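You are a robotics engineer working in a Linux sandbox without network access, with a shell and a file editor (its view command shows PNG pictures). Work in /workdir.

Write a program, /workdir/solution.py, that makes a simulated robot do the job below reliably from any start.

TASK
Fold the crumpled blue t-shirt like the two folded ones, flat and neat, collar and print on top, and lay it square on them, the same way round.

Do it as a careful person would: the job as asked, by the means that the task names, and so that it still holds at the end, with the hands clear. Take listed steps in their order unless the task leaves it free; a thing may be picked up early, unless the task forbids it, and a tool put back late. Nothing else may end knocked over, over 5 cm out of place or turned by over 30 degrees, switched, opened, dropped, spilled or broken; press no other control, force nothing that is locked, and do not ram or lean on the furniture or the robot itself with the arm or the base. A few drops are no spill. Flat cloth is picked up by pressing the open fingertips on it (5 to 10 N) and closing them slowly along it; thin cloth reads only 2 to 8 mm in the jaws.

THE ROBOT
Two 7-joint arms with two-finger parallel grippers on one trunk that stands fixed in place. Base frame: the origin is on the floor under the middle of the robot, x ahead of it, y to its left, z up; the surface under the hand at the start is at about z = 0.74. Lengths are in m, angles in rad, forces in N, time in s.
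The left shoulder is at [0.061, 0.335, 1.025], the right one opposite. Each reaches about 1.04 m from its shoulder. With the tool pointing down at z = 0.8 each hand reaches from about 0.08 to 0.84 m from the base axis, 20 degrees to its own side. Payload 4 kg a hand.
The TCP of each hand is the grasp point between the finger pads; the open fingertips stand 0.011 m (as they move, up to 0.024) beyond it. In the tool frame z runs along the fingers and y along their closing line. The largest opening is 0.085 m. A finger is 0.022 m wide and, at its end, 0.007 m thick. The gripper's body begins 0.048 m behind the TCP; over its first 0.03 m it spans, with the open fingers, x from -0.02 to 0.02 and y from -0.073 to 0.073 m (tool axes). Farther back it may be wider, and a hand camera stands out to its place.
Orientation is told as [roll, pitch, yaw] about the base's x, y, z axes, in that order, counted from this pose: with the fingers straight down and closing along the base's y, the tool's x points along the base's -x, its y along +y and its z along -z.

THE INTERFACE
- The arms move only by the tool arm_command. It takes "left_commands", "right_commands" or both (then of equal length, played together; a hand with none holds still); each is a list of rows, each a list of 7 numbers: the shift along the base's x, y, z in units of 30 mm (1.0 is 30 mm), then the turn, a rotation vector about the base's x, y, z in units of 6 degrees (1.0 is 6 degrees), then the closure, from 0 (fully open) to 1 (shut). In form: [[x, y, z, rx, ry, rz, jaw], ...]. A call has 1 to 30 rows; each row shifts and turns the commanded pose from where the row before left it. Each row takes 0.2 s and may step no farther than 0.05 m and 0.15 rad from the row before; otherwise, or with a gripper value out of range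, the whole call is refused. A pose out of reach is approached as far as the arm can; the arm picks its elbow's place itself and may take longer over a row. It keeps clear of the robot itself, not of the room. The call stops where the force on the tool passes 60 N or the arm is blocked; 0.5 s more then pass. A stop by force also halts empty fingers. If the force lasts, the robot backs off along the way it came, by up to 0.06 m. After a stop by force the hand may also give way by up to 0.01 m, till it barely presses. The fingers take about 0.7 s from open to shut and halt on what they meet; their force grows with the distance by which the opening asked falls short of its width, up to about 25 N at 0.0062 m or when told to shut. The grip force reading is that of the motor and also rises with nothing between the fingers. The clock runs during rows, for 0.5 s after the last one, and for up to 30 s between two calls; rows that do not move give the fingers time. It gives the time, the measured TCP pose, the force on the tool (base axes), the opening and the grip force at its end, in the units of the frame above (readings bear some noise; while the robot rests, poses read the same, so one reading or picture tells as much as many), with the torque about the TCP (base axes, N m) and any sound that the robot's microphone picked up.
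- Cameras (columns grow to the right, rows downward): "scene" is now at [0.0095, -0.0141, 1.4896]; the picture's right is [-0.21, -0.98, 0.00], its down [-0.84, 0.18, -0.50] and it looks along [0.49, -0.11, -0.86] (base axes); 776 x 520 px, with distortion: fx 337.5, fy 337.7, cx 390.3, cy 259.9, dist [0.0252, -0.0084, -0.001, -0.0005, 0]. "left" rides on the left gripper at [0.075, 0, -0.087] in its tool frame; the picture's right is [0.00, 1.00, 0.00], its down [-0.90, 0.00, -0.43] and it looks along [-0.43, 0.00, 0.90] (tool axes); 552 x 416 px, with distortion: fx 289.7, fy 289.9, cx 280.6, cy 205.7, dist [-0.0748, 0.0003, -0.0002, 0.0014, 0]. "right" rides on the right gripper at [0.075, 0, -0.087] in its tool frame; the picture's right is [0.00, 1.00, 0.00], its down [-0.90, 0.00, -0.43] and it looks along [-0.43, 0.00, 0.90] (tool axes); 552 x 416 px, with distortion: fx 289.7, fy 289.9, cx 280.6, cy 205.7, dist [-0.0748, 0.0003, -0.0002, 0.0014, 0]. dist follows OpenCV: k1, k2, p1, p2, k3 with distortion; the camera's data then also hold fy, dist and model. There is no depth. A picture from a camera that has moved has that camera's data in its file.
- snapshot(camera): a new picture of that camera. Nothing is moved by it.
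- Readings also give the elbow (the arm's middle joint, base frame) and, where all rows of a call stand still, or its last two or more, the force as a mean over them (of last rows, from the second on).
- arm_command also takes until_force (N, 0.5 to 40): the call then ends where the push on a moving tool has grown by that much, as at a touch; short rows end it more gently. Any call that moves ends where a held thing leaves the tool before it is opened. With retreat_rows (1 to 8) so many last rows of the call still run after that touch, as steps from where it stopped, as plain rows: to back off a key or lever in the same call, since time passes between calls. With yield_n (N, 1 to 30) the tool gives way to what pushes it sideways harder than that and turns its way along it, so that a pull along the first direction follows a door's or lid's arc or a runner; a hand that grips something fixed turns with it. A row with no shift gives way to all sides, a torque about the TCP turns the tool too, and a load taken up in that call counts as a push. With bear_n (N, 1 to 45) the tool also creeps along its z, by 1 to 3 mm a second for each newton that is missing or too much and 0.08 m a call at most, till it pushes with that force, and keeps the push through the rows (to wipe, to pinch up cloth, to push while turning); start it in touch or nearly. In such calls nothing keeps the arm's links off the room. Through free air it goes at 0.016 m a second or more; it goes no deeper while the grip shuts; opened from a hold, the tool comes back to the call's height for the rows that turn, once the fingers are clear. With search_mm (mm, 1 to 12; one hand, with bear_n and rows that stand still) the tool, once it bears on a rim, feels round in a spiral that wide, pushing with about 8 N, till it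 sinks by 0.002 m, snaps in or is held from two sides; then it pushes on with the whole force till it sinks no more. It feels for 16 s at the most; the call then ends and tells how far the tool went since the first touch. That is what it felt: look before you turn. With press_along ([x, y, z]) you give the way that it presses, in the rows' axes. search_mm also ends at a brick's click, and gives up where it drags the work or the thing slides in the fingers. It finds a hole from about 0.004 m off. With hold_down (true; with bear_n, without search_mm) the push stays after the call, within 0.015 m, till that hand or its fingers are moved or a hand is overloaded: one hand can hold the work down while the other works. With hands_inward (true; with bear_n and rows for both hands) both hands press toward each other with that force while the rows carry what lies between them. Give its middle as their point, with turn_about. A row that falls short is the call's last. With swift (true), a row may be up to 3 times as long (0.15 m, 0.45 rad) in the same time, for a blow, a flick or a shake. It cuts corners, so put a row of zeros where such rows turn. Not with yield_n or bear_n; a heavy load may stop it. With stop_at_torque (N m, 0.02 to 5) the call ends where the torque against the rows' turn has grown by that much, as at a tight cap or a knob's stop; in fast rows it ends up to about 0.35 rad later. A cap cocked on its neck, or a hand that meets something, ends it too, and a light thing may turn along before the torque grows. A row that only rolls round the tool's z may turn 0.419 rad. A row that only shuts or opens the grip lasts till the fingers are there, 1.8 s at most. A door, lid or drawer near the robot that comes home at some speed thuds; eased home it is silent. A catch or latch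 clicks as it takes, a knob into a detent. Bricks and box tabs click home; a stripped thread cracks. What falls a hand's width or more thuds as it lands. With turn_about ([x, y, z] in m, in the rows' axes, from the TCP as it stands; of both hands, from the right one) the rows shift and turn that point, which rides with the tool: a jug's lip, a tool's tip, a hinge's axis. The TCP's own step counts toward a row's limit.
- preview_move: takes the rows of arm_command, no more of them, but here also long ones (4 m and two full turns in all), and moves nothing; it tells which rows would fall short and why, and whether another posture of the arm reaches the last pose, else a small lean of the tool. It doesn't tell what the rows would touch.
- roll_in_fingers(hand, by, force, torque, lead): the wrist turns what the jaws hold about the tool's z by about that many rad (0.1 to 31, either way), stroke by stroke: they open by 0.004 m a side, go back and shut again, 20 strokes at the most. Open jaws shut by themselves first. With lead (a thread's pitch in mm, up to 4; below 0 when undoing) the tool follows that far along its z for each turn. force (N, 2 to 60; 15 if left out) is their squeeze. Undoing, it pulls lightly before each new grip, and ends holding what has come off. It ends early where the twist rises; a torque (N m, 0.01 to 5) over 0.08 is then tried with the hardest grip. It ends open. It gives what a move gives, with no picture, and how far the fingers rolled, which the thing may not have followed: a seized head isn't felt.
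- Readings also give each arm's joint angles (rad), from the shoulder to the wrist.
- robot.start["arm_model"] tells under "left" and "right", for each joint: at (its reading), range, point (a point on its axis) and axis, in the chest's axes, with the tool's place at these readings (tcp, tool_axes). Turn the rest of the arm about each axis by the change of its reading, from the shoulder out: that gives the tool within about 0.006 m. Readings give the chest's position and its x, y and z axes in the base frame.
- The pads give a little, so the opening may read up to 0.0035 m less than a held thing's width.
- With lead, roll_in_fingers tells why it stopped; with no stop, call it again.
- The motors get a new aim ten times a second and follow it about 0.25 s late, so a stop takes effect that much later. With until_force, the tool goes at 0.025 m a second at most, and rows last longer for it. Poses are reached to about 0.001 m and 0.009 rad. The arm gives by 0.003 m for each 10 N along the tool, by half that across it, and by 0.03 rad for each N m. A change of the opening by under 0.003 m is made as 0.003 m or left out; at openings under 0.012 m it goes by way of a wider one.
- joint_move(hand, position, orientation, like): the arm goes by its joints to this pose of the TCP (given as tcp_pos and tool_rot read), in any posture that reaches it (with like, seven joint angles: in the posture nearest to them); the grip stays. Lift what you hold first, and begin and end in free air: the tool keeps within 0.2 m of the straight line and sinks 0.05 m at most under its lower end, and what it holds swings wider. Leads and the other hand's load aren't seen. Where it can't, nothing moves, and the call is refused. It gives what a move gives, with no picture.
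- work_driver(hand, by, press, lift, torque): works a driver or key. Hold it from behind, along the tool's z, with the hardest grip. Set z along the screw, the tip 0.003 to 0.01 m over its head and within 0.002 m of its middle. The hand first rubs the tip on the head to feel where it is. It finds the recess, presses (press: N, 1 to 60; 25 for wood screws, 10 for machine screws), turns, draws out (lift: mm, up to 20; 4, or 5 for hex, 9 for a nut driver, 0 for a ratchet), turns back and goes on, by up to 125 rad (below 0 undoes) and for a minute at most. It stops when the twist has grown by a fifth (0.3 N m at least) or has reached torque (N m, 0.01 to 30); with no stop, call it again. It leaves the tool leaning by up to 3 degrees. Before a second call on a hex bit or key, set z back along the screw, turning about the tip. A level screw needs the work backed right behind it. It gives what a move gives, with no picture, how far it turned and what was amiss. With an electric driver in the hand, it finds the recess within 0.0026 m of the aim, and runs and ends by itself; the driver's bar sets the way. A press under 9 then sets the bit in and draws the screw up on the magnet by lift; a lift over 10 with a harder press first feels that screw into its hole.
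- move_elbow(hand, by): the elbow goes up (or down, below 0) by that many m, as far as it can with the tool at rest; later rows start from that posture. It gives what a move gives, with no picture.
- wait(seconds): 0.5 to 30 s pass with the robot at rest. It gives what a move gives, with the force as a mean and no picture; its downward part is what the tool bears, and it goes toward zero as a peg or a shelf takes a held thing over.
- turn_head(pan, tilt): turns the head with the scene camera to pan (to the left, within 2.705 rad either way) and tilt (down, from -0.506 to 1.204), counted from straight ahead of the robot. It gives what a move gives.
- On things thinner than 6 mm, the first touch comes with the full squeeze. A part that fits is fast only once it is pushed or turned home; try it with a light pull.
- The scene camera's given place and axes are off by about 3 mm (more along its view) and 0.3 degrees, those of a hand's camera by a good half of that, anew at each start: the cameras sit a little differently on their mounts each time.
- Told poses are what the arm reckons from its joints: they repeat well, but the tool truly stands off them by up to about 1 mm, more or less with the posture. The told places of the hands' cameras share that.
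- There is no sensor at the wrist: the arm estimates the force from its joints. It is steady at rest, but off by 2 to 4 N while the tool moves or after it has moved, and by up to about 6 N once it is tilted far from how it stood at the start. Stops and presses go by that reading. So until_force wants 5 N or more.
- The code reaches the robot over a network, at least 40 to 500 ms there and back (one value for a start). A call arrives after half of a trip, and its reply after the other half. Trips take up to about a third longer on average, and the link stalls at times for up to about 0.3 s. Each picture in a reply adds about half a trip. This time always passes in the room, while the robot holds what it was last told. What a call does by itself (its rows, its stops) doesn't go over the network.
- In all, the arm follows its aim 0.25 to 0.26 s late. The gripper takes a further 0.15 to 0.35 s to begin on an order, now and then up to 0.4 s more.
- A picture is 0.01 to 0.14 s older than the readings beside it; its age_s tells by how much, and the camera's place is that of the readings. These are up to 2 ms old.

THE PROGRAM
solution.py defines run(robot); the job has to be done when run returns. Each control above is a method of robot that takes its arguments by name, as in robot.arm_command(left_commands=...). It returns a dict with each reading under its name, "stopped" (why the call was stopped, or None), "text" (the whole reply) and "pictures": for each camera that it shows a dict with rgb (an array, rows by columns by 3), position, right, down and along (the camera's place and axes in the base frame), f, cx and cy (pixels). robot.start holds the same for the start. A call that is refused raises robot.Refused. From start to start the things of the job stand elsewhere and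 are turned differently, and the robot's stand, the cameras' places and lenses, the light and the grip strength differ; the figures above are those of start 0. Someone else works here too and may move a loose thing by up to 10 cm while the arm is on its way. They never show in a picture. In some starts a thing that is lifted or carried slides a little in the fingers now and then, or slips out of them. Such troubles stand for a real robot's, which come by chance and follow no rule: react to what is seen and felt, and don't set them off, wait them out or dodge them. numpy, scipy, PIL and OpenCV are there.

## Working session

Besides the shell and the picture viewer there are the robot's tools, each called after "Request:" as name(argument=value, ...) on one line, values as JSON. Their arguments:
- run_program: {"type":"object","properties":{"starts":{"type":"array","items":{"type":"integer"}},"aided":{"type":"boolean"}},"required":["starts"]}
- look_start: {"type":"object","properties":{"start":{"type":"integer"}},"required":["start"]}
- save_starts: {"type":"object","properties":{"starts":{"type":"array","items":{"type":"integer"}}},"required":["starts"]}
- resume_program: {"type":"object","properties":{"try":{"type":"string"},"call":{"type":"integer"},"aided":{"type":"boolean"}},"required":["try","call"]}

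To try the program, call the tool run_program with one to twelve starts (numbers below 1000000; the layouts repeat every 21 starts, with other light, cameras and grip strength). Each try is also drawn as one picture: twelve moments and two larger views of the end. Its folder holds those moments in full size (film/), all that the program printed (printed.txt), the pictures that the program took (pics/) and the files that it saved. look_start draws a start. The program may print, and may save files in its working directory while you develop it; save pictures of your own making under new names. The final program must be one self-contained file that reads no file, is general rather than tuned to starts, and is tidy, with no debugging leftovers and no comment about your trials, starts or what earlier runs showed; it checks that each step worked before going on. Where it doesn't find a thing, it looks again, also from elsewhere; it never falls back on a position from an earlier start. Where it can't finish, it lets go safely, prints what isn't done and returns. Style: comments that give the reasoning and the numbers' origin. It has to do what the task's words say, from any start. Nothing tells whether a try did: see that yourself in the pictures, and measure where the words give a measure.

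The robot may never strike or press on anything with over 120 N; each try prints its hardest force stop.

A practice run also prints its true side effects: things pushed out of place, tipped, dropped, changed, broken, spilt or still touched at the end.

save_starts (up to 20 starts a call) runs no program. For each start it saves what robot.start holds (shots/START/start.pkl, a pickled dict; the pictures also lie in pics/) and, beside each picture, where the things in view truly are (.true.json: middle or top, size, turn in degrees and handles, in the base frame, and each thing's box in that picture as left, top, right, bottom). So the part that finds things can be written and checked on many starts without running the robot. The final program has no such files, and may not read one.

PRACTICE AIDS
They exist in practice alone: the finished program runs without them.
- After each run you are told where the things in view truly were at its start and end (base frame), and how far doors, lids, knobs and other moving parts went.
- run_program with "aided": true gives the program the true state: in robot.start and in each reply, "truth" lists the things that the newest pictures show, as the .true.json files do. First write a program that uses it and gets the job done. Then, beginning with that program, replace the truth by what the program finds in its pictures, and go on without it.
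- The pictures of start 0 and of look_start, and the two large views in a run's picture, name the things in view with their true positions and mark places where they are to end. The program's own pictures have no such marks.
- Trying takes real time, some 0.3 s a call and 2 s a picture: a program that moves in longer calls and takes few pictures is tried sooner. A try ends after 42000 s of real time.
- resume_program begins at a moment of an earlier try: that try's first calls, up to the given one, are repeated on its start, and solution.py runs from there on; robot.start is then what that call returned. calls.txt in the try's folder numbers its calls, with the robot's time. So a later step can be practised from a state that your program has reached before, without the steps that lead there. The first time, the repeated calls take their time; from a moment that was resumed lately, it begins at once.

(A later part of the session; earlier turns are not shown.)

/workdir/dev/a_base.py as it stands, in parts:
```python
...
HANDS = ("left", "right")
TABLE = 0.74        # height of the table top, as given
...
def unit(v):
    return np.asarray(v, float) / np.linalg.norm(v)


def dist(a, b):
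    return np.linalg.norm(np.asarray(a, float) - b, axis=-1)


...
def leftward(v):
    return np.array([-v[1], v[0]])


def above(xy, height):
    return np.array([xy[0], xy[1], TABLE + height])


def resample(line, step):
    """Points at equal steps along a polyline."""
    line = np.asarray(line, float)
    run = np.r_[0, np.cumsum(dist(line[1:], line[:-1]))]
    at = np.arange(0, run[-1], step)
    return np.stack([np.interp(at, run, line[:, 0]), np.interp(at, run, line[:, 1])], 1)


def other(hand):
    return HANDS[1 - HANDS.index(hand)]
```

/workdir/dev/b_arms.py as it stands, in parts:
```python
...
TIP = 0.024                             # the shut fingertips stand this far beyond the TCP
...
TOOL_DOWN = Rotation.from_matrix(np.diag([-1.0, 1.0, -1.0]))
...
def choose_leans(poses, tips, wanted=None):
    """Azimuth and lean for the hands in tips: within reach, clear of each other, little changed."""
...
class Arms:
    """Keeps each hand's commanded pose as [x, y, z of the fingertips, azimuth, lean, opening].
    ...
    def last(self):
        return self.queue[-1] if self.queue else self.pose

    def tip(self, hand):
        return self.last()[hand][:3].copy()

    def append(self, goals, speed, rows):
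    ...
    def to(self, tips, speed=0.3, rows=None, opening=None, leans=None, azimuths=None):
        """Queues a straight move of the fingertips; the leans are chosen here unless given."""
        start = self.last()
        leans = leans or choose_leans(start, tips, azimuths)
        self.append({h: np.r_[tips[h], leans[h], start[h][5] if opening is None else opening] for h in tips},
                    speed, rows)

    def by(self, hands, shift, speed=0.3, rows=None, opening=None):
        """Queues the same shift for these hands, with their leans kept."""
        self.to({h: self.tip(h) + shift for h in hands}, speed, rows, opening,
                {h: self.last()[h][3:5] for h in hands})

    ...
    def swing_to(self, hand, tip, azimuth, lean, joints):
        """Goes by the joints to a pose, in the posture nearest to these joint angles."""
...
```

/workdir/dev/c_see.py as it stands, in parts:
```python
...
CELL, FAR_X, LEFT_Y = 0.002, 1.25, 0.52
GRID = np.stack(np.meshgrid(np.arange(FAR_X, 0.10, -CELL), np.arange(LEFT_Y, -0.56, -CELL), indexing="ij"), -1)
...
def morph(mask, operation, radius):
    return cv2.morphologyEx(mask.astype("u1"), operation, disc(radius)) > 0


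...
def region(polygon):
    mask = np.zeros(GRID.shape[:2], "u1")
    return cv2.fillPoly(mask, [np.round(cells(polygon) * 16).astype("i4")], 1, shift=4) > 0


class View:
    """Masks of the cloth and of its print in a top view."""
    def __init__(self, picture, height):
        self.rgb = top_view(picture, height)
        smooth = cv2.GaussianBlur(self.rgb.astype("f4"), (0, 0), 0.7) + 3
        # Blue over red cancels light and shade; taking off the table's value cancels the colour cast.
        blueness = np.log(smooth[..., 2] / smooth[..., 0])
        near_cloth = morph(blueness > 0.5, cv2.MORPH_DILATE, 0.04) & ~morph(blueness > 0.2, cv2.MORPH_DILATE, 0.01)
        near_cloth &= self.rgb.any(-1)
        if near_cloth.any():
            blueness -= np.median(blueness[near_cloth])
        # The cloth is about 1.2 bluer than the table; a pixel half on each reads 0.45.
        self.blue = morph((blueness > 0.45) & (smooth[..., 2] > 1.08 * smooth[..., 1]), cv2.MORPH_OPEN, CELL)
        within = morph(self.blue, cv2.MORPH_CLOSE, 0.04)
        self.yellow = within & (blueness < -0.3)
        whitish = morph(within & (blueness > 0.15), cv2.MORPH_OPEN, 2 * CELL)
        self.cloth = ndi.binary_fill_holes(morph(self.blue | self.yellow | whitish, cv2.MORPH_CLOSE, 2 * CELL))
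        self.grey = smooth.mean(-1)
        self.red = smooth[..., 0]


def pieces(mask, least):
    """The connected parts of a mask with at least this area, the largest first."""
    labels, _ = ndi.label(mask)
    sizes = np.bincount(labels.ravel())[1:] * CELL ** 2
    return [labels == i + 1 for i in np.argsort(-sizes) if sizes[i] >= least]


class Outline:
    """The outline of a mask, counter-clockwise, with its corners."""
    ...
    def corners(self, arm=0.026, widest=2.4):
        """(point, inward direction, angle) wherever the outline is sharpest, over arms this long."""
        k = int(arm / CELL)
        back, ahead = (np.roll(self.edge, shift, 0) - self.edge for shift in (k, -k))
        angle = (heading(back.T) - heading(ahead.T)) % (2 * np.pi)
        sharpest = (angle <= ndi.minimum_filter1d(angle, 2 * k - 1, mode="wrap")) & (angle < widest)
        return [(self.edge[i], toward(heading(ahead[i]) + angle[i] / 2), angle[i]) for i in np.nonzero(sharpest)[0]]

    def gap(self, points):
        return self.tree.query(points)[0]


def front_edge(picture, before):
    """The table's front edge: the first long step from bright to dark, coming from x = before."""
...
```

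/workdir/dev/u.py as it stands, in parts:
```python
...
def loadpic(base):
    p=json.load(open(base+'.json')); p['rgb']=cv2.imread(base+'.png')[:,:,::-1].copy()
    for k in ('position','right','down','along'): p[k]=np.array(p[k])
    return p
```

View /workdir/dev/m.jpg

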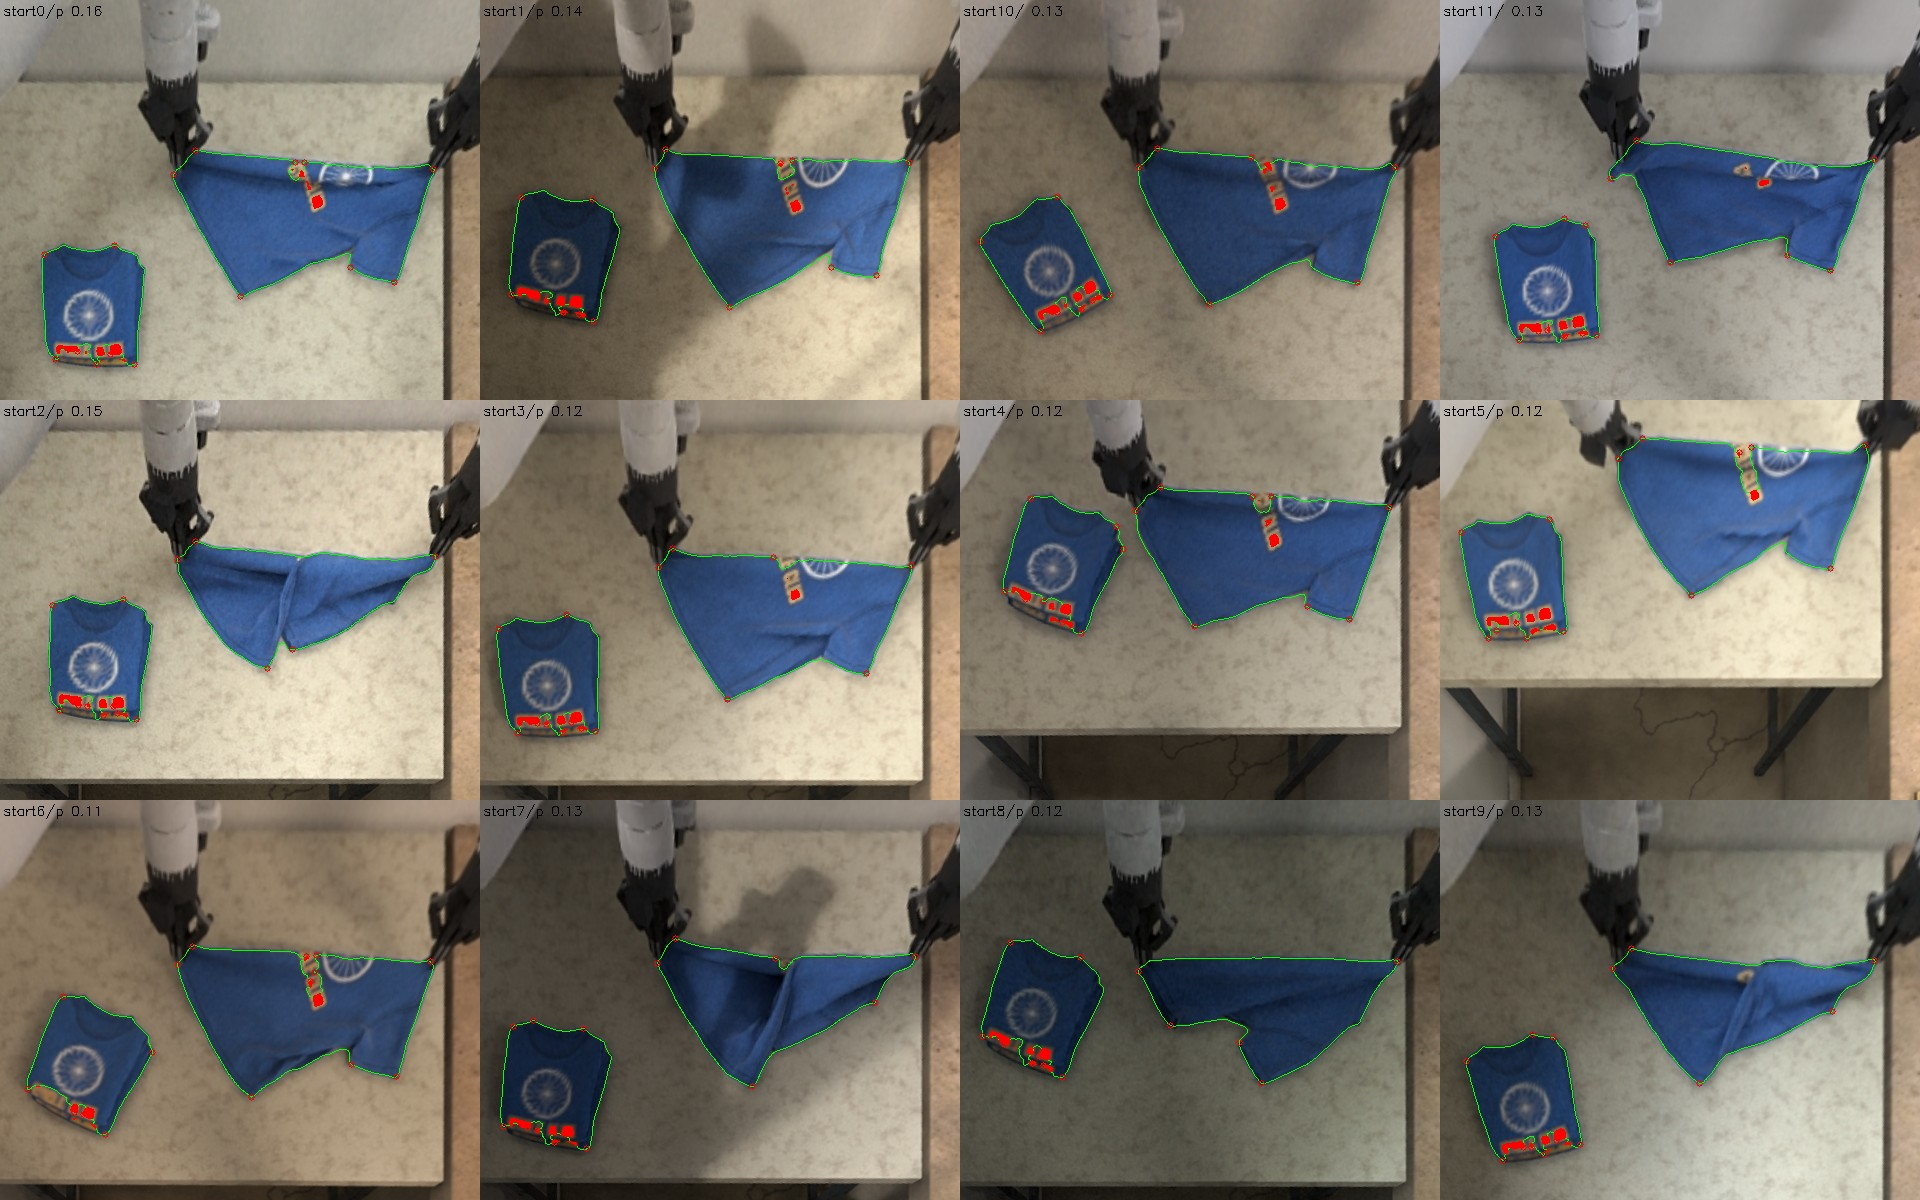

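```bash
cd /workdir; python3 - <<'E'
s=open('dev/c_see.py').read()
s=s.replace("""        self.cloth = ndi.binary_fill_holes(morph(self.blue | self.yellow | whitish, cv2.MORPH_CLOSE, 2 * CELL))""","""        lettered = within & morph(self.yellow, cv2.MORPH_DILATE, 0.01)
        self.cloth = ndi.binary_fill_holes(morph(self.blue | lettered | whitish, cv2.MORPH_CLOSE, 2 * CELL))""")
s=s.replace("blueness < -0.3)","blueness < -0.25)")
open('dev/c_see.py','w').write(s)
E
cat > dev/z_debug.py <<'E'

import os, sys, time
class Spy:
    def __init__(s, robot):
        s.r = robot; s.start = robot.start; s.Refused = robot.Refused; s.n = 0; s.t0 = time.time()
    def __getattr__(s, name):
        f = getattr(s.r, name)
        def call(**kw):
            fr = sys._getframe(1); names = []
            while fr and len(names) < 4: names.append(fr.f_code.co_name); fr = fr.f_back
            r = f(**kw); s.n += 1; s.last = r
            rows = max([len(kw.get(h + '_commands', [])) for h in HANDS])
            print(f"#{s.n} [{time.time()-s.t0:.0f}s t={r.get('time_s')}] {name} {'<'.join(n for n in names if n not in ('run','<module>'))} {rows or ''} {r.get('stopped') or ''}")
            if name in ('arm_command', 'joint_move', 'wait'):
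                for h in HANDS:
                    if name == 'arm_command' and h + '_commands' not in kw: continue
                    R = Rotation.from_euler('xyz', r[h + '_tool_rot']) * TOOL_DOWN; x, y, z = R.as_matrix().T
                    print('    ', h[0], (r[h + '_tcp_pos'] + TIP * z).round(4), f'az {np.arctan2(-y[0], y[1]):.2f} lean {np.arctan2(x[2], -z[2]):.2f}', 'F', r[h + '_wrist_force'], 'o', r[h + '_opening'], r[h + '_grasp_force'], 'elb', np.round(r[h + '_elbow'], 2))
                for l in r['text'].split('\n'):
                    if 'reach' in l or 'sound' in l or 'left the' in l or 'short' in l: print('     !!', l[:300])
            if name == 'snapshot':
                for t in r.get('truth', []) or []:
                    if t.get('name') == 'blue t-shirt': print('     T', t.get('own_corners'), t.get('neck'), t.get('lies_open'), t.get('top_z'))
            return r
        return call
try: START = int(os.getcwd().split('start')[-1].split('_')[0])
except Exception: START = 0
_run = run
def run(robot):
    np.set_printoptions(suppress=True, precision=3, linewidth=200)
    try: _run(Spy(robot))
    finally: print('\n'.join(['.'] * 40))
E
cat > dev/x6.py <<'E'

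HEM, PIT, CUFF, SLEEVE, SHOULDER, NECK, NAPE = np.array(
    [(0, 0.155), (0.25, 0.155), (0.245, 0.195), (0.325, 0.238), (0.40, 0.125), (0.437, 0.05), (0.425, 0)])
SIDE = resample([HEM - [0, 0.08], HEM, PIT, CUFF, SLEEVE, SLEEVE + 0.6 * (SHOULDER - SLEEVE)], 0.008)
def cplx(p): p=np.asarray(p); return p[...,0]+1j*p[...,1]
def real(z): return np.stack([z.real,z.imag],-1)
def find_sides(shape, avoid=()):
    cs=[c for c in shape.corners() if all(dist(c[0],a)>0.09 for a in avoid)]; out=[]; span=dist(SLEEVE,HEM)
    for hem in cs:
        for sl in cs:
            if not 0.8<dist(hem[0],sl[0])/span<1.12: continue
            for flip in (1,-1):
                t,a,b=cplx(SIDE*[1,flip]),cplx(HEM*[1,flip]),cplx(SLEEVE*[1,flip])
                k=(cplx(sl[0])-cplx(hem[0]))/(b-a)
                q=real((t-a)*k+cplx(hem[0])); mid=real(((0.2+0j)-a)*k+cplx(hem[0]))
                if (mid-hem[0])@hem[1]<0: continue
                d=np.minimum(shape.gap(q),0.03)
                out.append((float(np.sqrt(np.mean(d**2))),hem,sl,flip))
    return sorted(out,key=lambda o:o[0])
PARK={'left':np.array([0.42,0.22,1.12]),'right':np.array([0.40,-0.45,1.10])}
class Job:
    def __init__(s,robot):
        s.robot=robot; s.arms=Arms(robot); s.pile=None
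    def look(s):
        s.picture=s.robot.snapshot(camera='scene')['pictures']['scene']; s.view=View(s.picture,0.003)
        table=(GRID[...,1]>-0.52)
        if s.pile is None:
            ps=pieces(s.view.cloth&table,0.01)
            pile=max(ps,key=lambda m:(m&s.view.yellow).sum())
            s.pile=morph(region(cv2.convexHull(GRID[pile].astype('f4'))[:,0]),cv2.MORPH_DILATE,0.006)
        return Outline(pieces(s.view.cloth&table&~s.pile,0.003)[0])
    def pinch(s,spots,gap=0.04,azimuths=None):
        a=s.arms; hs=list(spots)
        leans=choose_leans(a.last(),{h:above(spots[h],0) for h in hs},azimuths)
        z={h:0.010*np.sin(leans[h][1])-0.002 for h in hs}
        def at(dz,**kw): a.to({h:above(spots[h],z[h]+dz) for h in hs},leans=leans,**kw)
        at(0.06,speed=0.6,opening=gap); at(0.013,rows=1); at(0,rows=1); at(-0.001,rows=1)
        for k in range(4): at(0.001 if k%2==0 else -0.001,rows=1,opening=gap*(3-k)/4)
        at(0.001,rows=1); at(-0.001,rows=1)
        a.run()
    def release(s,hs,gap=0.04,lift=0.06):
        a=s.arms
        a.by(hs,[0,0,0],rows=1,opening=gap); a.by(hs,[0,0,lift])
    def pair(s,x,y,z,span,**kw):
        s.arms.to({'left':(x,y+span/2,TABLE+z),'right':(x,y-span/2,TABLE+z)},azimuths={'left':-0.1,'right':0.1},**kw)
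    def spread(s,x,y,z,span,most=0.54):
        s.pair(x,y,z,span,speed=0.35); s.arms.run()
        s.pair(x,y,z,most,speed=0.025); s.arms.run(until_force=5)
        d=dist(s.arms.tip('left'),s.arms.tip('right')); print('span',span,'->',d); return d
    def go(s):
        a=s.arms
        a.swing_to('right',PARK['right'],0,0.25,[-0.6,0.1,-0.5,1.9,0,1.2,0])
        a.swing_to('left',PARK['left'],0,0.25,[0.8,0.1,0.6,1.9,0,1.2,0])
        s.robot.turn_head(pan=-0.2,tilt=0.85)
        o=s.look(); x0=front_edge(s.picture,o.centre[0]); print('x0',x0)
        c=min(o.corners(),key=lambda c:c[2]); xm=max(x0+0.17,0.45)
        s.pinch({'right':c[0]+0.016*c[1]})
        a.by(['right'],[0,0,0.1]); a.to({'right':(xm,-0.03,1.25)},0.4); a.by(['right'],[0,-0.01,-0.01],rows=1); a.to({'right':(xm,-0.12,1.14)},0.4); a.to({'right':(xm,-0.41,0.90)},0.4); a.run()
        o=s.look(); q=o.points; tip=q[np.argmax(q[:,1])]; near=q[dist(q,tip)<0.03].mean(0)
        s.pinch({'left':tip+0.013*unit(near-tip)})
        xa=max(x0+0.02,0.33); span=s.spread(xa+0.03,-0.2,0.38,dist(a.tip('left'),a.tip('right'))+0.04)-0.005
        for k in range(3):
            s.pair(xa+0.04,-0.2,0.30,span); s.pair(xa+0.37,-0.2,0.06,span); a.run()
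            o=s.look(); held=[top_shadow(s.picture,a.tip(h)) for h in HANDS]
            sides=find_sides(o,held); print('sides',[round(x[0],4) for x in sides[:3]])
            if sides and sides[0][0]<0.0105: break
            line=unit(leftward(held[0]-held[1])); c=max(o.corners(),key=lambda c:(c[0]-held[0])@line)
            h='left' if k==0 else HANDS[int(dist(c[0],held[1])<dist(c[0],held[0]))]
            a.by([h],[0,0,-0.03]); s.release([h]); s.pinch({h:c[0]+0.015*c[1]})
            span=s.spread(xa+0.03,-0.2,0.45,dist(a.tip('left'),a.tip('right')))-0.005
        else: return
        _,hem,sl,flip=sides[0]
        a.by(HANDS,[0,0,-0.035]); s.release(HANDS,lift=0.1); a.run()
        o=s.look(); cs=o.corners()
        hem,sl=(min(cs,key=lambda c:dist(c[0],k[0])) for k in (hem,sl))
        inset=0.012 if START%2 else 0.017
        hh='left' if hem[0][1]>sl[0][1] else 'right'; sh=other(hh)
        s.pinch({hh:hem[0]+inset*hem[1],sh:sl[0]+inset*sl[1]})
        xc=max(x0+0.26,0.60); xa=0.33 if x0<0.35 else 0.40
        span=0.335-1.3*inset; yb=0.0-0.7*inset; sg=1 if hh=='left' else -1; ym=-0.16 if sg>0 else -0.26
        def hold(x,z,dx=0.0,dz=0.0,**kw):
            dy=np.sqrt(span**2-dx**2-dz**2)
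            a.to({hh:above((x,ym+sg*dy/2),z),sh:above((x+dx,ym-sg*dy/2),z+dz)},azimuths={'left':-0.1,'right':0.1},**kw)
        a.by(HANDS,[0,0,0.1]); hold(xa+0.05,0.3); hold(xa,0.47,dz=0.03); a.run()
        s.robot.snapshot(camera='scene')
        hold(xa+0.02,0.43,dz=0.05); xb=xc+0.155-0.7*inset
        hold(xb-0.08,0.05,dx=0.04,dz=0.05); hold(xb,0.01,dx=0.08); a.run()
        o=s.look()
        w=0.092; rb=0.155-0.7*inset-w; rs=rb+0.08; pb,ps=a.tip(hh),a.tip(sh)
        for al in np.linspace(0,np.pi,7)[1:]:
            a.to({hh:above(pb[:2]+[rb*(np.cos(al)-1),0],0.008+0.7*rb*np.sin(al)),sh:above(ps[:2]+[rs*(np.cos(al)-1),0],0.008+0.7*rs*np.sin(al))},speed=0.2,azimuths={'left':-0.1,'right':0.1})
        s.release(HANDS); a.to(PARK,0.6); a.run()
        s.look()
        a.to({'right':(xc-0.12,-0.2,1.12)},0.6,leans={'right':(0,0.44)},opening=0.085); a.run(); s.robot.snapshot(camera='right')
def top_shadow(picture,point):
    eye=np.asarray(picture['position']); return (eye+(point-eye)*(eye[2]-TABLE)/(eye[2]-point[2]))[:2]
def run(robot): Job(robot).go()
E
cat dev/a_base.py dev/b_arms.py dev/c_see.py dev/x6.py dev/z_debug.py > solution.py
cat > dev/fake.py <<'E'
"""Dry run: a kinematic stand-in that replays saved pictures, to catch coding errors. usage: fake.py start pic1 pic2 ..."""
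import sys,pickle,glob,numpy as np,copy; sys.path.insert(0,'dev'); sys.path.insert(0,'.')
from u import loadpic
from scipy.spatial.transform import Rotation as R
class Refused(Exception): pass
class Fake:
    Refused=Refused
    def __init__(s,k,pics):
        s.start=pickle.load(open(f'shots/{k}/start.pkl','rb')); s.s={a:b for a,b in s.start.items() if a!='pictures'}; s.s['text']=''; s.s['stopped']=None; s.pics=pics
    def arm_command(s,**kw):
        for h in ('left','right'):
            rows=kw.get(h+'_commands')
            if rows is None: continue
            assert 1<=len(rows)<=30
            for r in rows:
                lim=3 if kw.get('swift') else 1
                assert np.linalg.norm(r[:3])*0.03<=0.05*lim and np.linalg.norm(r[3:6])*np.radians(6)<=0.15*lim,r
                s.s[h+'_tcp_pos']=np.array(s.s[h+'_tcp_pos'])+np.array(r[:3])*0.03
                s.s[h+'_tool_rot']=(R.from_rotvec(np.array(r[3:6])*np.radians(6))*R.from_euler('xyz',s.s[h+'_tool_rot'])).as_euler('xyz')
                s.s[h+'_opening']=max(0.003,0.085*(1-r[6]))
            n=len(rows)
        s.s['time_s']=round(s.s['time_s']+0.2*n+1,1)
        return dict(s.s)
    def joint_move(s,hand,position,orientation,like=None):
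        s.s[hand+'_tcp_pos']=np.array(position); s.s[hand+'_tool_rot']=orientation; return dict(s.s)
    def turn_head(s,**k): return dict(s.s)
    def wait(s,**k): return dict(s.s)
    def snapshot(s,camera):
        f=s.pics.pop(0) if len(s.pics)>1 else s.pics[0]
        return dict(s.s,pictures={camera:loadpic(f[:-4])})
import solution
solution.run(Fake(int(sys.argv[1]),sys.argv[2:]))
E
ls runs/005_start1/pics/*.png; R=runs/005_start1/pics; python3 dev/fake.py 1 $R/000_scene.png $(ls $R/*scene.png | sed -n '2p;3p') 2>&1 | grep -v '^\.$'
```

```text
runs/005_start1/pics/000_left.png
runs/005_start1/pics/000_right.png
runs/005_start1/pics/000_scene.png
runs/005_start1/pics/009_scene.png
runs/005_start1/pics/013_scene.png
runs/005_start1/pics/018_scene.png
runs/005_start1/pics/020_scene.png
runs/005_start1/pics/024_scene.png
runs/005_start1/pics/026_right.png
#1 [0s t=0.0] joint_move swing_to<go  
     l [0.445 0.117 1.013] az -0.00 lean 0.00 F [0.0, 0.0, 0.0] o 0.0851 0.1 elb [0.21 0.32 1.42]
     r [ 0.4  -0.45  1.1 ] az -3.14 lean 0.25 F [0.0, 0.0, 0.0] o 0.0851 0.0 elb [ 0.22 -0.25  1.4 ]
#2 [0s t=0.0] joint_move swing_to<go  
     l [0.42 0.22 1.12] az -3.14 lean 0.25 F [0.0, 0.0, 0.0] o 0.0851 0.1 elb [0.21 0.32 1.42]
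     r [ 0.4  -0.45  1.1 ] az -3.14 lean 0.25 F [0.0, 0.0, 0.0] o 0.0851 0.0 elb [ 0.22 -0.25  1.4 ]
#3 [0s t=0.0] turn_head go  
#4 [0s t=0.0] snapshot look<go  
x0 0.19999999999999907
Traceback (most recent call last):
  File "/workdir/dev/fake.py", line 32, in <module>
    solution.run(Fake(int(sys.argv[1]),sys.argv[2:]))
    ~~~~~~~~~~~~^^^^^^^^^^^^^^^^^^^^^^^^^^^^^^^^^^^^^
  File "/workdir/solution.py", line 458, in run
    try: _run(Spy(robot))
         ~~~~^^^^^^^^^^^^
  File "/workdir/solution.py", line 427, in run
    def run(robot): Job(robot).go()
                    ~~~~~~~~~~~~~^^
  File "/workdir/solution.py", line 387, in go
    s.pinch({'right':c[0]+0.016*c[1]})
    ~~~~~~~^^^^^^^^^^^^^^^^^^^^^^^^^^^
  File "/workdir/solution.py", line 370, in pinch
    a.run()
    ~~~~~^^
  File "/workdir/solution.py", line 202, in run
    self.reading = self.robot.arm_command(**{h + "_commands": r for h, r in rows.items()},
                   ~~~~~~~~~~~~~~~~~~~~~~^^^^^^^^^^^^^^^^^^^^^^^^^^^^^^^^^^^^^^^^^^^^^^^^^
  File "/workdir/solution.py", line 438, in call
    r = f(**kw); s.n += 1; s.last = r
  File "/workdir/dev/fake.py", line 17, in arm_command
    assert np.linalg.norm(r[:3])*0.03<=0.05*lim and np.linalg.norm(r[3:6])*np.radians(6)<=0.15*lim,r
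           ^^^^^^^^^^^^^^^^^^^^^^^^^^^^^^^^^^^^^^^^^^^^^^^^^^^^^^^^^^^^^^^^^^^^^^^^^^^^^^^^^^^^^^^
AssertionError: [0.881323, 1.754163, -1.112292, 0.287901, 0.041355, -27.273829, 0.057778]
```

```bash
cd /workdir; sed -i 's/np.arctan2(-y\[0\], y\[1\])/np.arctan2(y[0], -y[1])/' dev/b_arms.py dev/z_debug.py; cat dev/a_base.py dev/b_arms.py dev/c_see.py dev/x6.py dev/z_debug.py > solution.py;  R=runs/005_start1/pics; python3 dev/fake.py 1 $R/000_scene.png $(ls $R/*scene.png | sed -n '2p;3p') 2>&1 | grep -v '^\.$'
```

```text
#1 [0s t=0.0] joint_move swing_to<go  
     l [0.445 0.117 1.013] az 3.14 lean 0.00 F [0.0, 0.0, 0.0] o 0.0851 0.1 elb [0.21 0.32 1.42]
     r [ 0.4  -0.45  1.1 ] az 0.00 lean 0.25 F [0.0, 0.0, 0.0] o 0.0851 0.0 elb [ 0.22 -0.25  1.4 ]
#2 [0s t=0.0] joint_move swing_to<go  
     l [0.42 0.22 1.12] az 0.00 lean 0.25 F [0.0, 0.0, 0.0] o 0.0851 0.1 elb [0.21 0.32 1.42]
     r [ 0.4  -0.45  1.1 ] az 0.00 lean 0.25 F [0.0, 0.0, 0.0] o 0.0851 0.0 elb [ 0.22 -0.25  1.4 ]
#3 [0s t=0.0] turn_head go  
#4 [0s t=0.0] snapshot look<go  
x0 0.19999999999999907
#5 [0s t=3.8] arm_command pinch<go 14 
     r [0.537 0.01  0.738] az 0.15 lean 0.06 F [0.0, 0.0, 0.0] o 0.003 0.0 elb [ 0.22 -0.25  1.4 ]
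#6 [0s t=8.0] arm_command go 16 
     r [ 0.45 -0.41  0.9 ] az 0.29 lean 0.06 F [0.0, 0.0, 0.0] o 0.003 0.0 elb [ 0.22 -0.25  1.4 ]
#7 [0s t=8.0] snapshot look<go  
#8 [0s t=11.6] arm_command pinch<go 13 
     l [ 0.431 -0.004  0.738] az -0.26 lean 0.06 F [0.0, 0.0, 0.0] o 0.003 0.1 elb [0.21 0.32 1.42]
#9 [1s t=13.8] arm_command spread<go 6 
     l [0.36  0.039 1.12 ] az -0.30 lean -0.00 F [0.0, 0.0, 0.0] o 0.003 0.1 elb [0.21 0.32 1.42]
     r [ 0.36  -0.439  1.12 ] az 0.03 lean 0.00 F [0.0, 0.0, 0.0] o 0.003 0.0 elb [ 0.22 -0.25  1.4 ]
#10 [1s t=16.2] arm_command spread<go 7 
     l [0.36 0.07 1.12] az -0.25 lean -0.00 F [0.0, 0.0, 0.0] o 0.003 0.1 elb [0.21 0.32 1.42]
     r [ 0.36 -0.47  1.12] az -0.06 lean 0.00 F [0.0, 0.0, 0.0] o 0.003 0.0 elb [ 0.22 -0.25  1.4 ]
span 0.4777007870412679 -> 0.54
#11 [1s t=19.0] arm_command go 9 
     l [0.7   0.068 0.8  ] az -0.16 lean 0.06 F [0.0, 0.0, 0.0] o 0.003 0.1 elb [0.21 0.32 1.42]
     r [ 0.7   -0.468  0.8  ] az 0.04 lean 0.00 F [0.0, 0.0, 0.0] o 0.003 0.0 elb [ 0.22 -0.25  1.4 ]
#12 [1s t=19.0] snapshot look<go  
sides [0.0047, 0.0118]
#13 [1s t=20.8] arm_command go 4 
     l [0.7   0.068 0.865] az -0.16 lean 0.06 F [0.0, 0.0, 0.0] o 0.039999980000000004 0.1 elb [0.21 0.32 1.42]
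     r [ 0.7   -0.468  0.865] az 0.04 lean 0.00 F [0.0, 0.0, 0.0] o 0.039999980000000004 0.0 elb [ 0.22 -0.25  1.4 ]
#14 [1s t=20.8] snapshot look<go  
#15 [1s t=24.2] arm_command pinch<go 12 
     l [ 0.453 -0.102  0.737] az -0.36 lean 0.00 F [0.0, 0.0, 0.0] o 0.003 0.1 elb [0.21 0.32 1.42]
     r [ 0.514 -0.382  0.737] az 0.02 lean 0.00 F [0.0, 0.0, 0.0] o 0.003 0.0 elb [ 0.22 -0.25  1.4 ]
#16 [1s t=27.4] arm_command go 11 
     l [ 0.33  -0.004  1.21 ] az -0.42 lean 0.18 F [0.0, 0.0, 0.0] o 0.003 0.1 elb [0.21 0.32 1.42]
     r [ 0.33  -0.316  1.24 ] az 0.07 lean 0.24 F [0.0, 0.0, 0.0] o 0.003 0.0 elb [ 0.22 -0.25  1.4 ]
#17 [1s t=27.4] snapshot go  
#18 [1s t=31.2] arm_command go 14 
     l [ 0.743 -0.009  0.75 ] az -0.23 lean 0.24 F [0.0, 0.0, 0.0] o 0.003 0.1 elb [0.21 0.32 1.42]
     r [ 0.823 -0.311  0.75 ] az 0.03 lean 0.24 F [0.0, 0.0, 0.0] o 0.003 0.0 elb [ 0.22 -0.25  1.4 ]
#19 [1s t=31.2] snapshot look<go  
#20 [2s t=36.0] arm_command go 19 
     l [0.42 0.22 1.12] az -0.19 lean -0.00 F [0.0, 0.0, 0.0] o 0.039999980000000004 0.1 elb [0.21 0.32 1.42]
     r [ 0.4  -0.45  1.1 ] az -0.09 lean 0.00 F [0.0, 0.0, 0.0] o 0.039999980000000004 0.0 elb [ 0.22 -0.25  1.4 ]
#21 [2s t=36.0] snapshot look<go  
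#22 [2s t=37.6] arm_command go 3 
     r [ 0.48 -0.2   1.12] az -0.00 lean 0.44 F [0.0, 0.0, 0.0] o 0.085 0.0 elb [ 0.22 -0.25  1.4 ]
#23 [2s t=37.6] snapshot go  
```

```bash
cd /workdir; sed -i "s/a.tip('right'))+0.04)/a.tip('right'))+0.02)/" dev/x6.py; cat dev/a_base.py dev/b_arms.py dev/c_see.py dev/x6.py dev/z_debug.py > solution.py
```

```text
(no output)
```

Request:
run_program(starts=[1,2,4,5], aided=true)

```text
start 1: the program ran to its end; ended at 68 s after 23 calls; force stops 0; side effects: none; picture: runs/006_start1/film.png
truly, at the start (base frame, m): blue t-shirt middle [0.452, -0.089, 0.765], its own corners (two of the hem, then the upper outer ends) [[0.386, -0.1, 0.742], [0.454, -0.114, 0.767], [0.418, -0.012, 0.741], [0.442, -0.168, 0.741]], the middle of its top edge [0.512, -0.007, 0.741], 21% lying open; folded blue t-shirt middle [0.529, 0.222, 0.771], turned -100.0 degrees; folded blue t-shirt middle [0.525, 0.21, 0.75], turned -103.0 degrees
truly, at the end (base frame, m): blue t-shirt middle [0.603, -0.203, 0.747], its own corners (two of the hem, then the upper outer ends) [[0.498, 0.008, 0.743], [0.615, -0.014, 0.746], [0.548, -0.322, 0.754], [0.424, -0.271, 0.744]], the middle of its top edge [0.655, -0.393, 0.742], 61% lying open; folded blue t-shirt middle [0.529, 0.222, 0.771], turned -100.0 degrees; folded blue t-shirt middle [0.525, 0.21, 0.75], turned -103.0 degrees
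 1.25]
#12 [362s t=None] snapshot look<go  
     T [[0.689, 0.052, 0.797], [0.469, -0.118, 0.753], [0.519, -0.408, 0.75], [0.576, -0.211, 0.752]] [0.689, -0.426, 0.798] 0.57 0.812
sides [0.0088, 0.0122]
#13 [392s t=44.8] arm_command go 4 
     l [0.7   0.05  0.865] az -0.18 lean 0.06 F [-0.3, -0.1, -1.1] o 0.0403 0.0 elb [0.4  0.18 1.23]
     r [ 0.699 -0.449  0.863] az 0.06 lean 0.00 F [0.6, 0.3, 2.2] o 0.0403 0.0 elb [ 0.39 -0.42  1.27]
#14 [394s t=None] snapshot look<go  
     T [[0.695, 0.059, 0.742], [0.463, -0.104, 0.753], [0.536, -0.406, 0.75], [0.567, -0.195, 0.752]] [0.73, -0.385, 0.758] 0.61 0.768
#15 [445s t=49.5] arm_command pinch<go 12 
     l [ 0.488 -0.103  0.742] az -0.32 lean 0.01 F [-0.8, -0.4, 6.8] o 0.0023 7.2 elb [0.31 0.08 1.26]
     r [ 0.547 -0.393  0.742] az -0.00 lean 0.01 F [1.0, 2.8, 12.0] o 0.0046 11.5 elb [ 0.35 -0.4   1.32]
#16 [499s t=53.4] arm_command go 11 
     l [ 0.331 -0.001  1.209] az -0.29 lean 0.18 F [0.5, -0.7, -1.5] o 0.0023 7.7 elb [0.11 0.27 1.44]
     r [ 0.329 -0.32   1.24 ] az 0.05 lean 0.24 F [0.2, 1.2, 0.6] o 0.0046 10.9 elb [-0.04 -0.31  1.43]
#17 [504s t=None] snapshot go  
     T [[0.285, 0.023, 0.943], [0.311, 0.004, 1.21], [0.322, -0.32, 1.245], [0.371, -0.236, 0.807]] [0.364, -0.367, 1.031] 0.19 1.26
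#18 [569s t=58.1] arm_command go 13 
     l [ 0.746 -0.005  0.75 ] az -0.22 lean 0.24 F [-0.9, -1.0, 0.0] o 0.0023 6.9 elb [0.4  0.14 1.18]
     r [ 0.826 -0.315  0.749] az 0.02 lean 0.24 F [0.5, -0.1, 1.5] o 0.0046 11.4 elb [ 0.45 -0.35  1.18]
#19 [574s t=None] snapshot look<go  
     T [[0.501, 0.007, 0.746], [0.726, -0.001, 0.751], [0.818, -0.315, 0.755], [0.424, -0.271, 0.745]] [0.657, -0.392, 0.742] 0.87 0.773
#20 [649s t=65.1] arm_command go 19 
     l [0.42  0.22  1.119] az -0.19 lean 0.00 F [-1.2, -1.1, -0.6] o 0.0403 0.0 elb [0.12 0.31 1.44]
     r [ 0.399 -0.451  1.099] az -0.09 lean 0.00 F [1.0, 1.4, 1.5] o 0.0403 0.0 elb [ 0.1  -0.36  1.44]
#21 [651s t=None] snapshot look<go  
     T [[0.498, 0.008, 0.743], [0.615, -0.014, 0.746], [0.548, -0.322, 0.754], [0.424, -0.271, 0.744]] [0.655, -0.393, 0.742] 0.61 0.776
#22 [654s t=67.2] arm_command go 3 
     r [ 0.479 -0.2    1.118] az -0.00 lean 0.44 F [1.2, 0.1, 0.3] o 0.0847 0.1 elb [ 0.06 -0.34  1.45]
#23 [655s t=None] snapshot go  
     T [[0.498, 0.008, 0.743], [0.615, -0.014, 0.746], [0.548, -0.322, 0.754], [0.424, -0.271, 0.744]] [0.655, -0.393, 0.742] 0.61 0.776
.
.
.
.
.
.
.
.
.
.
.
.
.
.
.
.
.
.
.
.
.
.
.
.
.
.
.
.
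.
.
.
.
.
.
.
.
.
.
.
.

start 2: the program ran to its end; ended at 74 s after 25 calls; force stops 0; side effects: club tee is still touched; picture: runs/006_start2/film.png
truly, at the start (base frame, m): blue t-shirt middle [0.54, -0.086, 0.765], its own corners (two of the hem, then the upper outer ends) [[0.478, -0.059, 0.742], [0.529, -0.108, 0.767], [0.552, -0.003, 0.741], [0.489, -0.147, 0.741]], the middle of its top edge [0.634, -0.048, 0.741], 20% lying open; folded blue t-shirt middle [0.528, 0.2, 0.771], turned -93.0 degrees; folded blue t-shirt middle [0.526, 0.188, 0.75], turned -96.0 degrees
truly, at the end (base frame, m): blue t-shirt middle [0.377, -0.462, 0.925], its own corners (two of the hem, then the upper outer ends) [[0.336, -0.426, 0.854], [0.46, -0.413, 0.752], [0.289, -0.436, 0.735], [0.367, -0.473, 1.19]], the middle of its top edge [0.402, -0.513, 0.956], 13% lying open
] az -0.29 lean 0.13 F [0.0, -5.0, 0.3] o 0.0031 4.5 elb [0.12 0.28 1.44]
     r [ 0.36  -0.437  1.19 ] az -0.03 lean 0.12 F [1.8, 3.1, 1.1] o 0.0028 10.3 elb [ 0.04 -0.32  1.44]
span 0.4004915907352859 -> 0.4732793851274239
#16 [525s t=49.2] arm_command go 10 
     l [0.698 0.034 0.8  ] az -0.19 lean 0.05 F [-0.6, -3.4, 1.3] o 0.0031 3.4 elb [0.41 0.17 1.2 ]
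     r [ 0.7   -0.432  0.799] az 0.09 lean 0.00 F [2.4, 2.1, 0.4] o 0.0025 10.4 elb [ 0.41 -0.42  1.25]
#17 [529s t=None] snapshot look<go  
     T [[0.479, -0.047, 0.755], [0.7, 0.016, 0.782], [0.598, -0.285, 0.753], [0.447, -0.344, 0.741]] [0.692, -0.427, 0.765] 0.62 0.809
sides [0.0106, 0.0112]
#18 [595s t=54.4] arm_command pinch<go 16 
     r [ 0.456 -0.335  0.741] az 0.12 lean 0.01 F [0.0, 1.0, 8.2] o 0.004 10.7 elb [ 0.32 -0.37  1.36]
#19 [628s t=56.6] arm_command spread<go 8 
     l [0.359 0.026 1.189] az -0.31 lean 0.12 F [0.8, -0.9, 1.1] o 0.0019 30.9 elb [0.13 0.27 1.44]
     r [ 0.36  -0.424  1.189] az -0.05 lean 0.12 F [1.4, 0.4, -0.2] o 0.004 10.9 elb [ 0.03 -0.32  1.44]
#20 [662s t=59.3] arm_command spread<go 10 
     l [0.359 0.071 1.189] az -0.24 lean 0.12 F [1.7, -4.0, 0.4] o 0.0019 30.5 elb [0.11 0.29 1.44]
     r [ 0.36 -0.47  1.19] az -0.06 lean 0.12 F [2.6, 3.4, -0.6] o 0.004 11.4 elb [ 0.05 -0.33  1.45]
span 0.44795782857570005 -> 0.54
#21 [696s t=62.0] arm_command go 10 
     l [0.699 0.069 0.8  ] az -0.15 lean 0.06 F [1.1, -3.1, 0.8] o 0.0015 30.4 elb [0.4  0.18 1.22]
     r [ 0.7   -0.467  0.8  ] az 0.03 lean -0.00 F [1.8, 1.2, -0.8] o 0.004 11.3 elb [ 0.41 -0.43  1.24]
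#22 [699s t=None] snapshot look<go  
     T [[0.589, -0.155, 0.746], [0.704, 0.051, 0.783], [0.482, -0.088, 0.746], [0.708, -0.468, 0.8]] [0.553, -0.336, 0.742] 0.54 0.811
sides []
#23 [779s t=66.7] arm_command pinch<go 16 
     l [ 0.496 -0.09   0.741] az -0.29 lean 0.00 F [-0.8, 0.1, 7.7] o 0.0 0.8 elb [0.31 0.08 1.26]
#24 [830s t=69.7] arm_command spread<go 8 
     l [0.36  0.018 1.189] az -0.32 lean 0.12 F [-0.4, 1.4, 1.3] o 0.0 0.2 elb [0.13 0.26 1.43]
     r [ 0.36  -0.418  1.189] az -0.03 lean 0.12 F [1.3, 0.8, -0.2] o 0.004 10.4 elb [ 0.03 -0.32  1.44]
#25 [869s t=73.5] arm_command spread<go 12 
     l [0.361 0.071 1.188] az -0.24 lean 0.11 F [-0.1, -1.0, 0.6] o 0.0 0.0 elb [0.1  0.29 1.44]
     r [ 0.359 -0.471  1.19 ] az -0.07 lean 0.12 F [2.1, 0.9, 0.3] o 0.004 10.6 elb [ 0.05 -0.33  1.44]
span 0.4341452384804901 -> 0.54
.
.
.
.
.
.
.
.
.
.
.
.
.
.
.
.
.
.
.
.
.
.
.
.
.
.
.
.
.
.
.
.
.
.
.
.
.
.
.
.

start 4: the program ran to its end; ended at 79 s after 28 calls; force stops 0; side effects: none; picture: runs/006_start4/film.png
truly, at the start (base frame, m): blue t-shirt middle [0.563, -0.118, 0.765], its own corners (two of the hem, then the upper outer ends) [[0.497, -0.128, 0.742], [0.565, -0.143, 0.767], [0.53, -0.041, 0.741], [0.552, -0.197, 0.741]], the middle of its top edge [0.624, -0.037, 0.741], 21% lying open; folded blue t-shirt middle [0.715, 0.195, 0.771], turned -109.0 degrees; folded blue t-shirt middle [0.71, 0.19, 0.75], turned -112.0 degrees
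truly, at the end (base frame, m): blue t-shirt middle [0.665, -0.202, 0.746], its own corners (two of the hem, then the upper outer ends) [[0.684, 0.002, 0.761], [0.583, 0.033, 0.742], [0.47, -0.285, 0.744], [0.604, -0.321, 0.746]], the middle of its top edge [0.7, -0.397, 0.742], 64% lying open

#17 [534s t=None] snapshot look<go  
     T [[0.563, -0.027, 0.751], [0.779, 0.022, 0.81], [0.687, -0.282, 0.748], [0.528, -0.351, 0.748]] [0.776, -0.422, 0.775] 0.65 0.814
sides [0.0052, 0.0118]
#18 [557s t=55.7] arm_command go 4 
     l [0.786 0.02  0.865] az -0.17 lean 0.36 F [-0.4, 0.3, 1.5] o 0.0403 0.0 elb [0.39 0.18 1.23]
     r [ 0.784 -0.42   0.866] az 0.01 lean 0.18 F [-0.7, -0.5, -0.1] o 0.0403 0.0 elb [ 0.41 -0.41  1.24]
#19 [559s t=None] snapshot look<go  
     T [[0.558, -0.025, 0.751], [0.791, 0.035, 0.748], [0.691, -0.266, 0.751], [0.535, -0.353, 0.749]] [0.792, -0.407, 0.742] 0.71 0.774
#20 [606s t=60.5] arm_command pinch<go 12 
     l [ 0.568 -0.033  0.743] az -0.27 lean 0.13 F [-0.2, -0.9, 7.4] o 0.0032 7.6 elb [0.34 0.13 1.27]
     r [ 0.546 -0.333  0.743] az 0.00 lean 0.07 F [-0.3, 0.9, 6.9] o 0.0035 31.8 elb [ 0.34 -0.37  1.33]
#21 [653s t=63.4] arm_command go 10 
     l [ 0.399 -0.002  1.211] az -0.30 lean 0.24 F [-1.4, -1.3, -0.8] o 0.0032 7.3 elb [0.14 0.25 1.43]
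     r [ 0.397 -0.316  1.241] az 0.05 lean 0.23 F [-1.2, -0.5, -0.9] o 0.0035 31.8 elb [ 0.03 -0.33  1.44]
#22 [658s t=None] snapshot go  
     T [[0.387, 0.002, 1.225], [0.426, 0.055, 0.947], [0.403, -0.236, 0.811], [0.388, -0.318, 1.237]] [0.422, -0.371, 1.025] 0.12 1.258
#23 [734s t=68.2] arm_command go 13 
     l [ 0.799 -0.006  0.751] az -0.19 lean 0.42 F [0.7, -1.4, -1.9] o 0.0032 6.8 elb [0.41 0.15 1.18]
     r [ 0.878 -0.311  0.753] az 0.03 lean 0.42 F [-2.0, -1.9, -1.7] o 0.0035 32.2 elb [ 0.45 -0.35  1.17]
#24 [742s t=None] snapshot look<go  
     T [[0.784, -0.003, 0.762], [0.583, 0.034, 0.742], [0.47, -0.284, 0.745], [0.868, -0.312, 0.746]] [0.703, -0.395, 0.742] 0.87 0.771
#25 [840s t=75.6] arm_command go 19 
     l [0.42  0.222 1.121] az -0.31 lean 0.06 F [-0.3, -0.7, -0.1] o 0.0403 0.1 elb [0.1  0.32 1.44]
     r [ 0.398 -0.45   1.102] az -0.09 lean 0.00 F [-0.3, 1.4, -0.1] o 0.0397 0.1 elb [ 0.1  -0.36  1.44]
#26 [843s t=None] snapshot look<go  
     T [[0.684, 0.002, 0.761], [0.583, 0.033, 0.742], [0.47, -0.285, 0.744], [0.604, -0.321, 0.746]] [0.7, -0.397, 0.742] 0.64 0.775
#27 [847s t=78.4] arm_command go 3 
     r [ 0.534 -0.201  1.121] az -0.01 lean 0.44 F [-0.4, -1.8, 0.3] o 0.0847 0.0 elb [ 0.11 -0.34  1.44]
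#28 [849s t=None] snapshot go  
     T [[0.684, 0.002, 0.761], [0.583, 0.033, 0.742], [0.47, -0.285, 0.744], [0.604, -0.321, 0.746]] [0.7, -0.397, 0.742] 0.64 0.775
.
.
.
.
.
.
.
.
.
.
.
.
.
.
.
.
.
.
.
.
.
.
.
.
.
.
.
.
.
.
.
.
.
.
.
.
.
.
.
.

start 5: the program ran to its end; ended at 77 s after 25 calls; force stops 0; side effects: none; picture: runs/006_start5/film.png
truly, at the start (base frame, m): blue t-shirt middle [0.681, -0.101, 0.765], its own corners (two of the hem, then the upper outer ends) [[0.62, -0.13, 0.742], [0.69, -0.124, 0.767], [0.628, -0.037, 0.741], [0.693, -0.18, 0.741]], the middle of its top edge [0.716, -0.006, 0.741], 20% lying open; folded blue t-shirt middle [0.685, 0.242, 0.771], turned -82.0 degrees; folded blue t-shirt middle [0.687, 0.239, 0.75], turned -84.0 degrees; hub axle middle [0.225, -0.58, 0.833], turned 180.0 degrees
truly, at the end (base frame, m): blue t-shirt middle [0.796, -0.455, 0.763], its own corners (two of the hem, then the upper outer ends) [[0.873, -0.432, 0.759], [0.87, -0.439, 0.793], [0.747, -0.435, 0.741], [0.678, -0.477, 0.773]], the middle of its top edge [0.708, -0.454, 0.742], 25% lying open
16 
     l [0.548 0.072 1.189] az -0.25 lean 0.24 F [-0.5, 0.8, 0.4] o 0.0 21.4 elb [0.21 0.23 1.41]
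     r [ 0.545 -0.471  1.192] az -0.03 lean 0.19 F [1.3, 0.2, -0.2] o 0.0025 3.5 elb [ 0.19 -0.41  1.42]
span 0.38985221719714114 -> 0.54
#16 [498s t=53.8] arm_command go 10 
     l [0.887 0.07  0.8  ] az -0.30 lean 0.54 F [-0.1, -0.5, -0.5] o 0.0 21.3 elb [0.43 0.2  1.17]
     r [ 0.885 -0.469  0.802] az 0.08 lean 0.49 F [1.2, -0.3, -1.3] o 0.0025 3.6 elb [ 0.43 -0.46  1.18]
#17 [501s t=None] snapshot look<go  
     T [[0.55, -0.376, 0.744], [0.494, -0.426, 0.753], [0.711, -0.498, 0.778], [0.621, -0.496, 0.744]] [0.845, -0.451, 0.761] 0.26 0.81
sides []
#18 [561s t=59.4] arm_command pinch<go 17 
     r [ 0.516 -0.426  0.745] az 0.05 lean 0.19 F [0.4, -2.6, 4.3] o 0.0047 18.2 elb [ 0.31 -0.44  1.35]
#19 [613s t=62.4] arm_command spread<go 8 
     l [0.548 0.111 1.189] az -0.19 lean 0.25 F [1.1, 0.3, -0.7] o 0.0 21.6 elb [0.2  0.25 1.41]
     r [ 0.545 -0.511  1.192] az 0.02 lean 0.19 F [1.1, -0.3, -0.3] o 0.0044 27.8 elb [ 0.2  -0.43  1.41]
#20 [660s t=65.7] arm_command spread<go 9 
     l [0.548 0.072 1.19 ] az -0.25 lean 0.25 F [-1.0, 0.5, -0.3] o 0.0 20.9 elb [0.21 0.23 1.4 ]
     r [ 0.545 -0.472  1.192] az -0.03 lean 0.19 F [1.1, -1.6, -1.5] o 0.0044 27.8 elb [ 0.19 -0.41  1.42]
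span 0.6177915814343209 -> 0.54
#21 [711s t=68.5] arm_command go 10 
     l [0.888 0.07  0.804] az -0.30 lean 0.54 F [-0.4, -0.1, 1.8] o 0.0 21.5 elb [0.43 0.2  1.18]
     r [ 0.885 -0.469  0.802] az 0.08 lean 0.49 F [2.1, 1.2, -2.2] o 0.0044 28.1 elb [ 0.43 -0.46  1.18]
#22 [715s t=None] snapshot look<go  
     T [[0.877, -0.434, 0.778], [0.856, -0.478, 0.804], [0.748, -0.435, 0.741], [0.68, -0.477, 0.774]] [0.709, -0.454, 0.742] 0.22 0.832
sides []
#23 [800s t=72.9] arm_command pinch<go 15 
     r [ 0.966 -0.504  0.758] az 0.06 lean 0.80 F [0.6, 3.3, 7.8] o 0.0 21.6 elb [ 0.44 -0.5   1.11]
#24 [841s t=75.7] arm_command spread<go 9 
     l [0.547 0.092 1.19 ] az -0.22 lean 0.25 F [0.2, 0.3, 0.4] o 0.0 21.3 elb [0.2  0.24 1.41]
     r [ 0.545 -0.491  1.192] az -0.07 lean 0.25 F [0.4, 0.0, -0.8] o 0.0 22.1 elb [ 0.17 -0.42  1.42]
#25 [845s t=77.3] arm_command spread<go 5 
     l [0.547 0.072 1.19 ] az -0.25 lean 0.24 F [-1.2, 1.2, 0.0] o 0.0 20.7 elb [0.21 0.23 1.4 ]
     r [ 0.545 -0.472  1.192] az -0.03 lean 0.19 F [1.2, -1.4, -1.0] o 0.0 21.7 elb [ 0.19 -0.42  1.42]
span 0.579957369833711 -> 0.54
.
.
.
.
.
.
.
.
.
.
.
.
.
.
.
.
.
.
.
.
.
.
.
.
.
.
.
.
.
.
.
.
.
.
.
.
.
.
.
.
```

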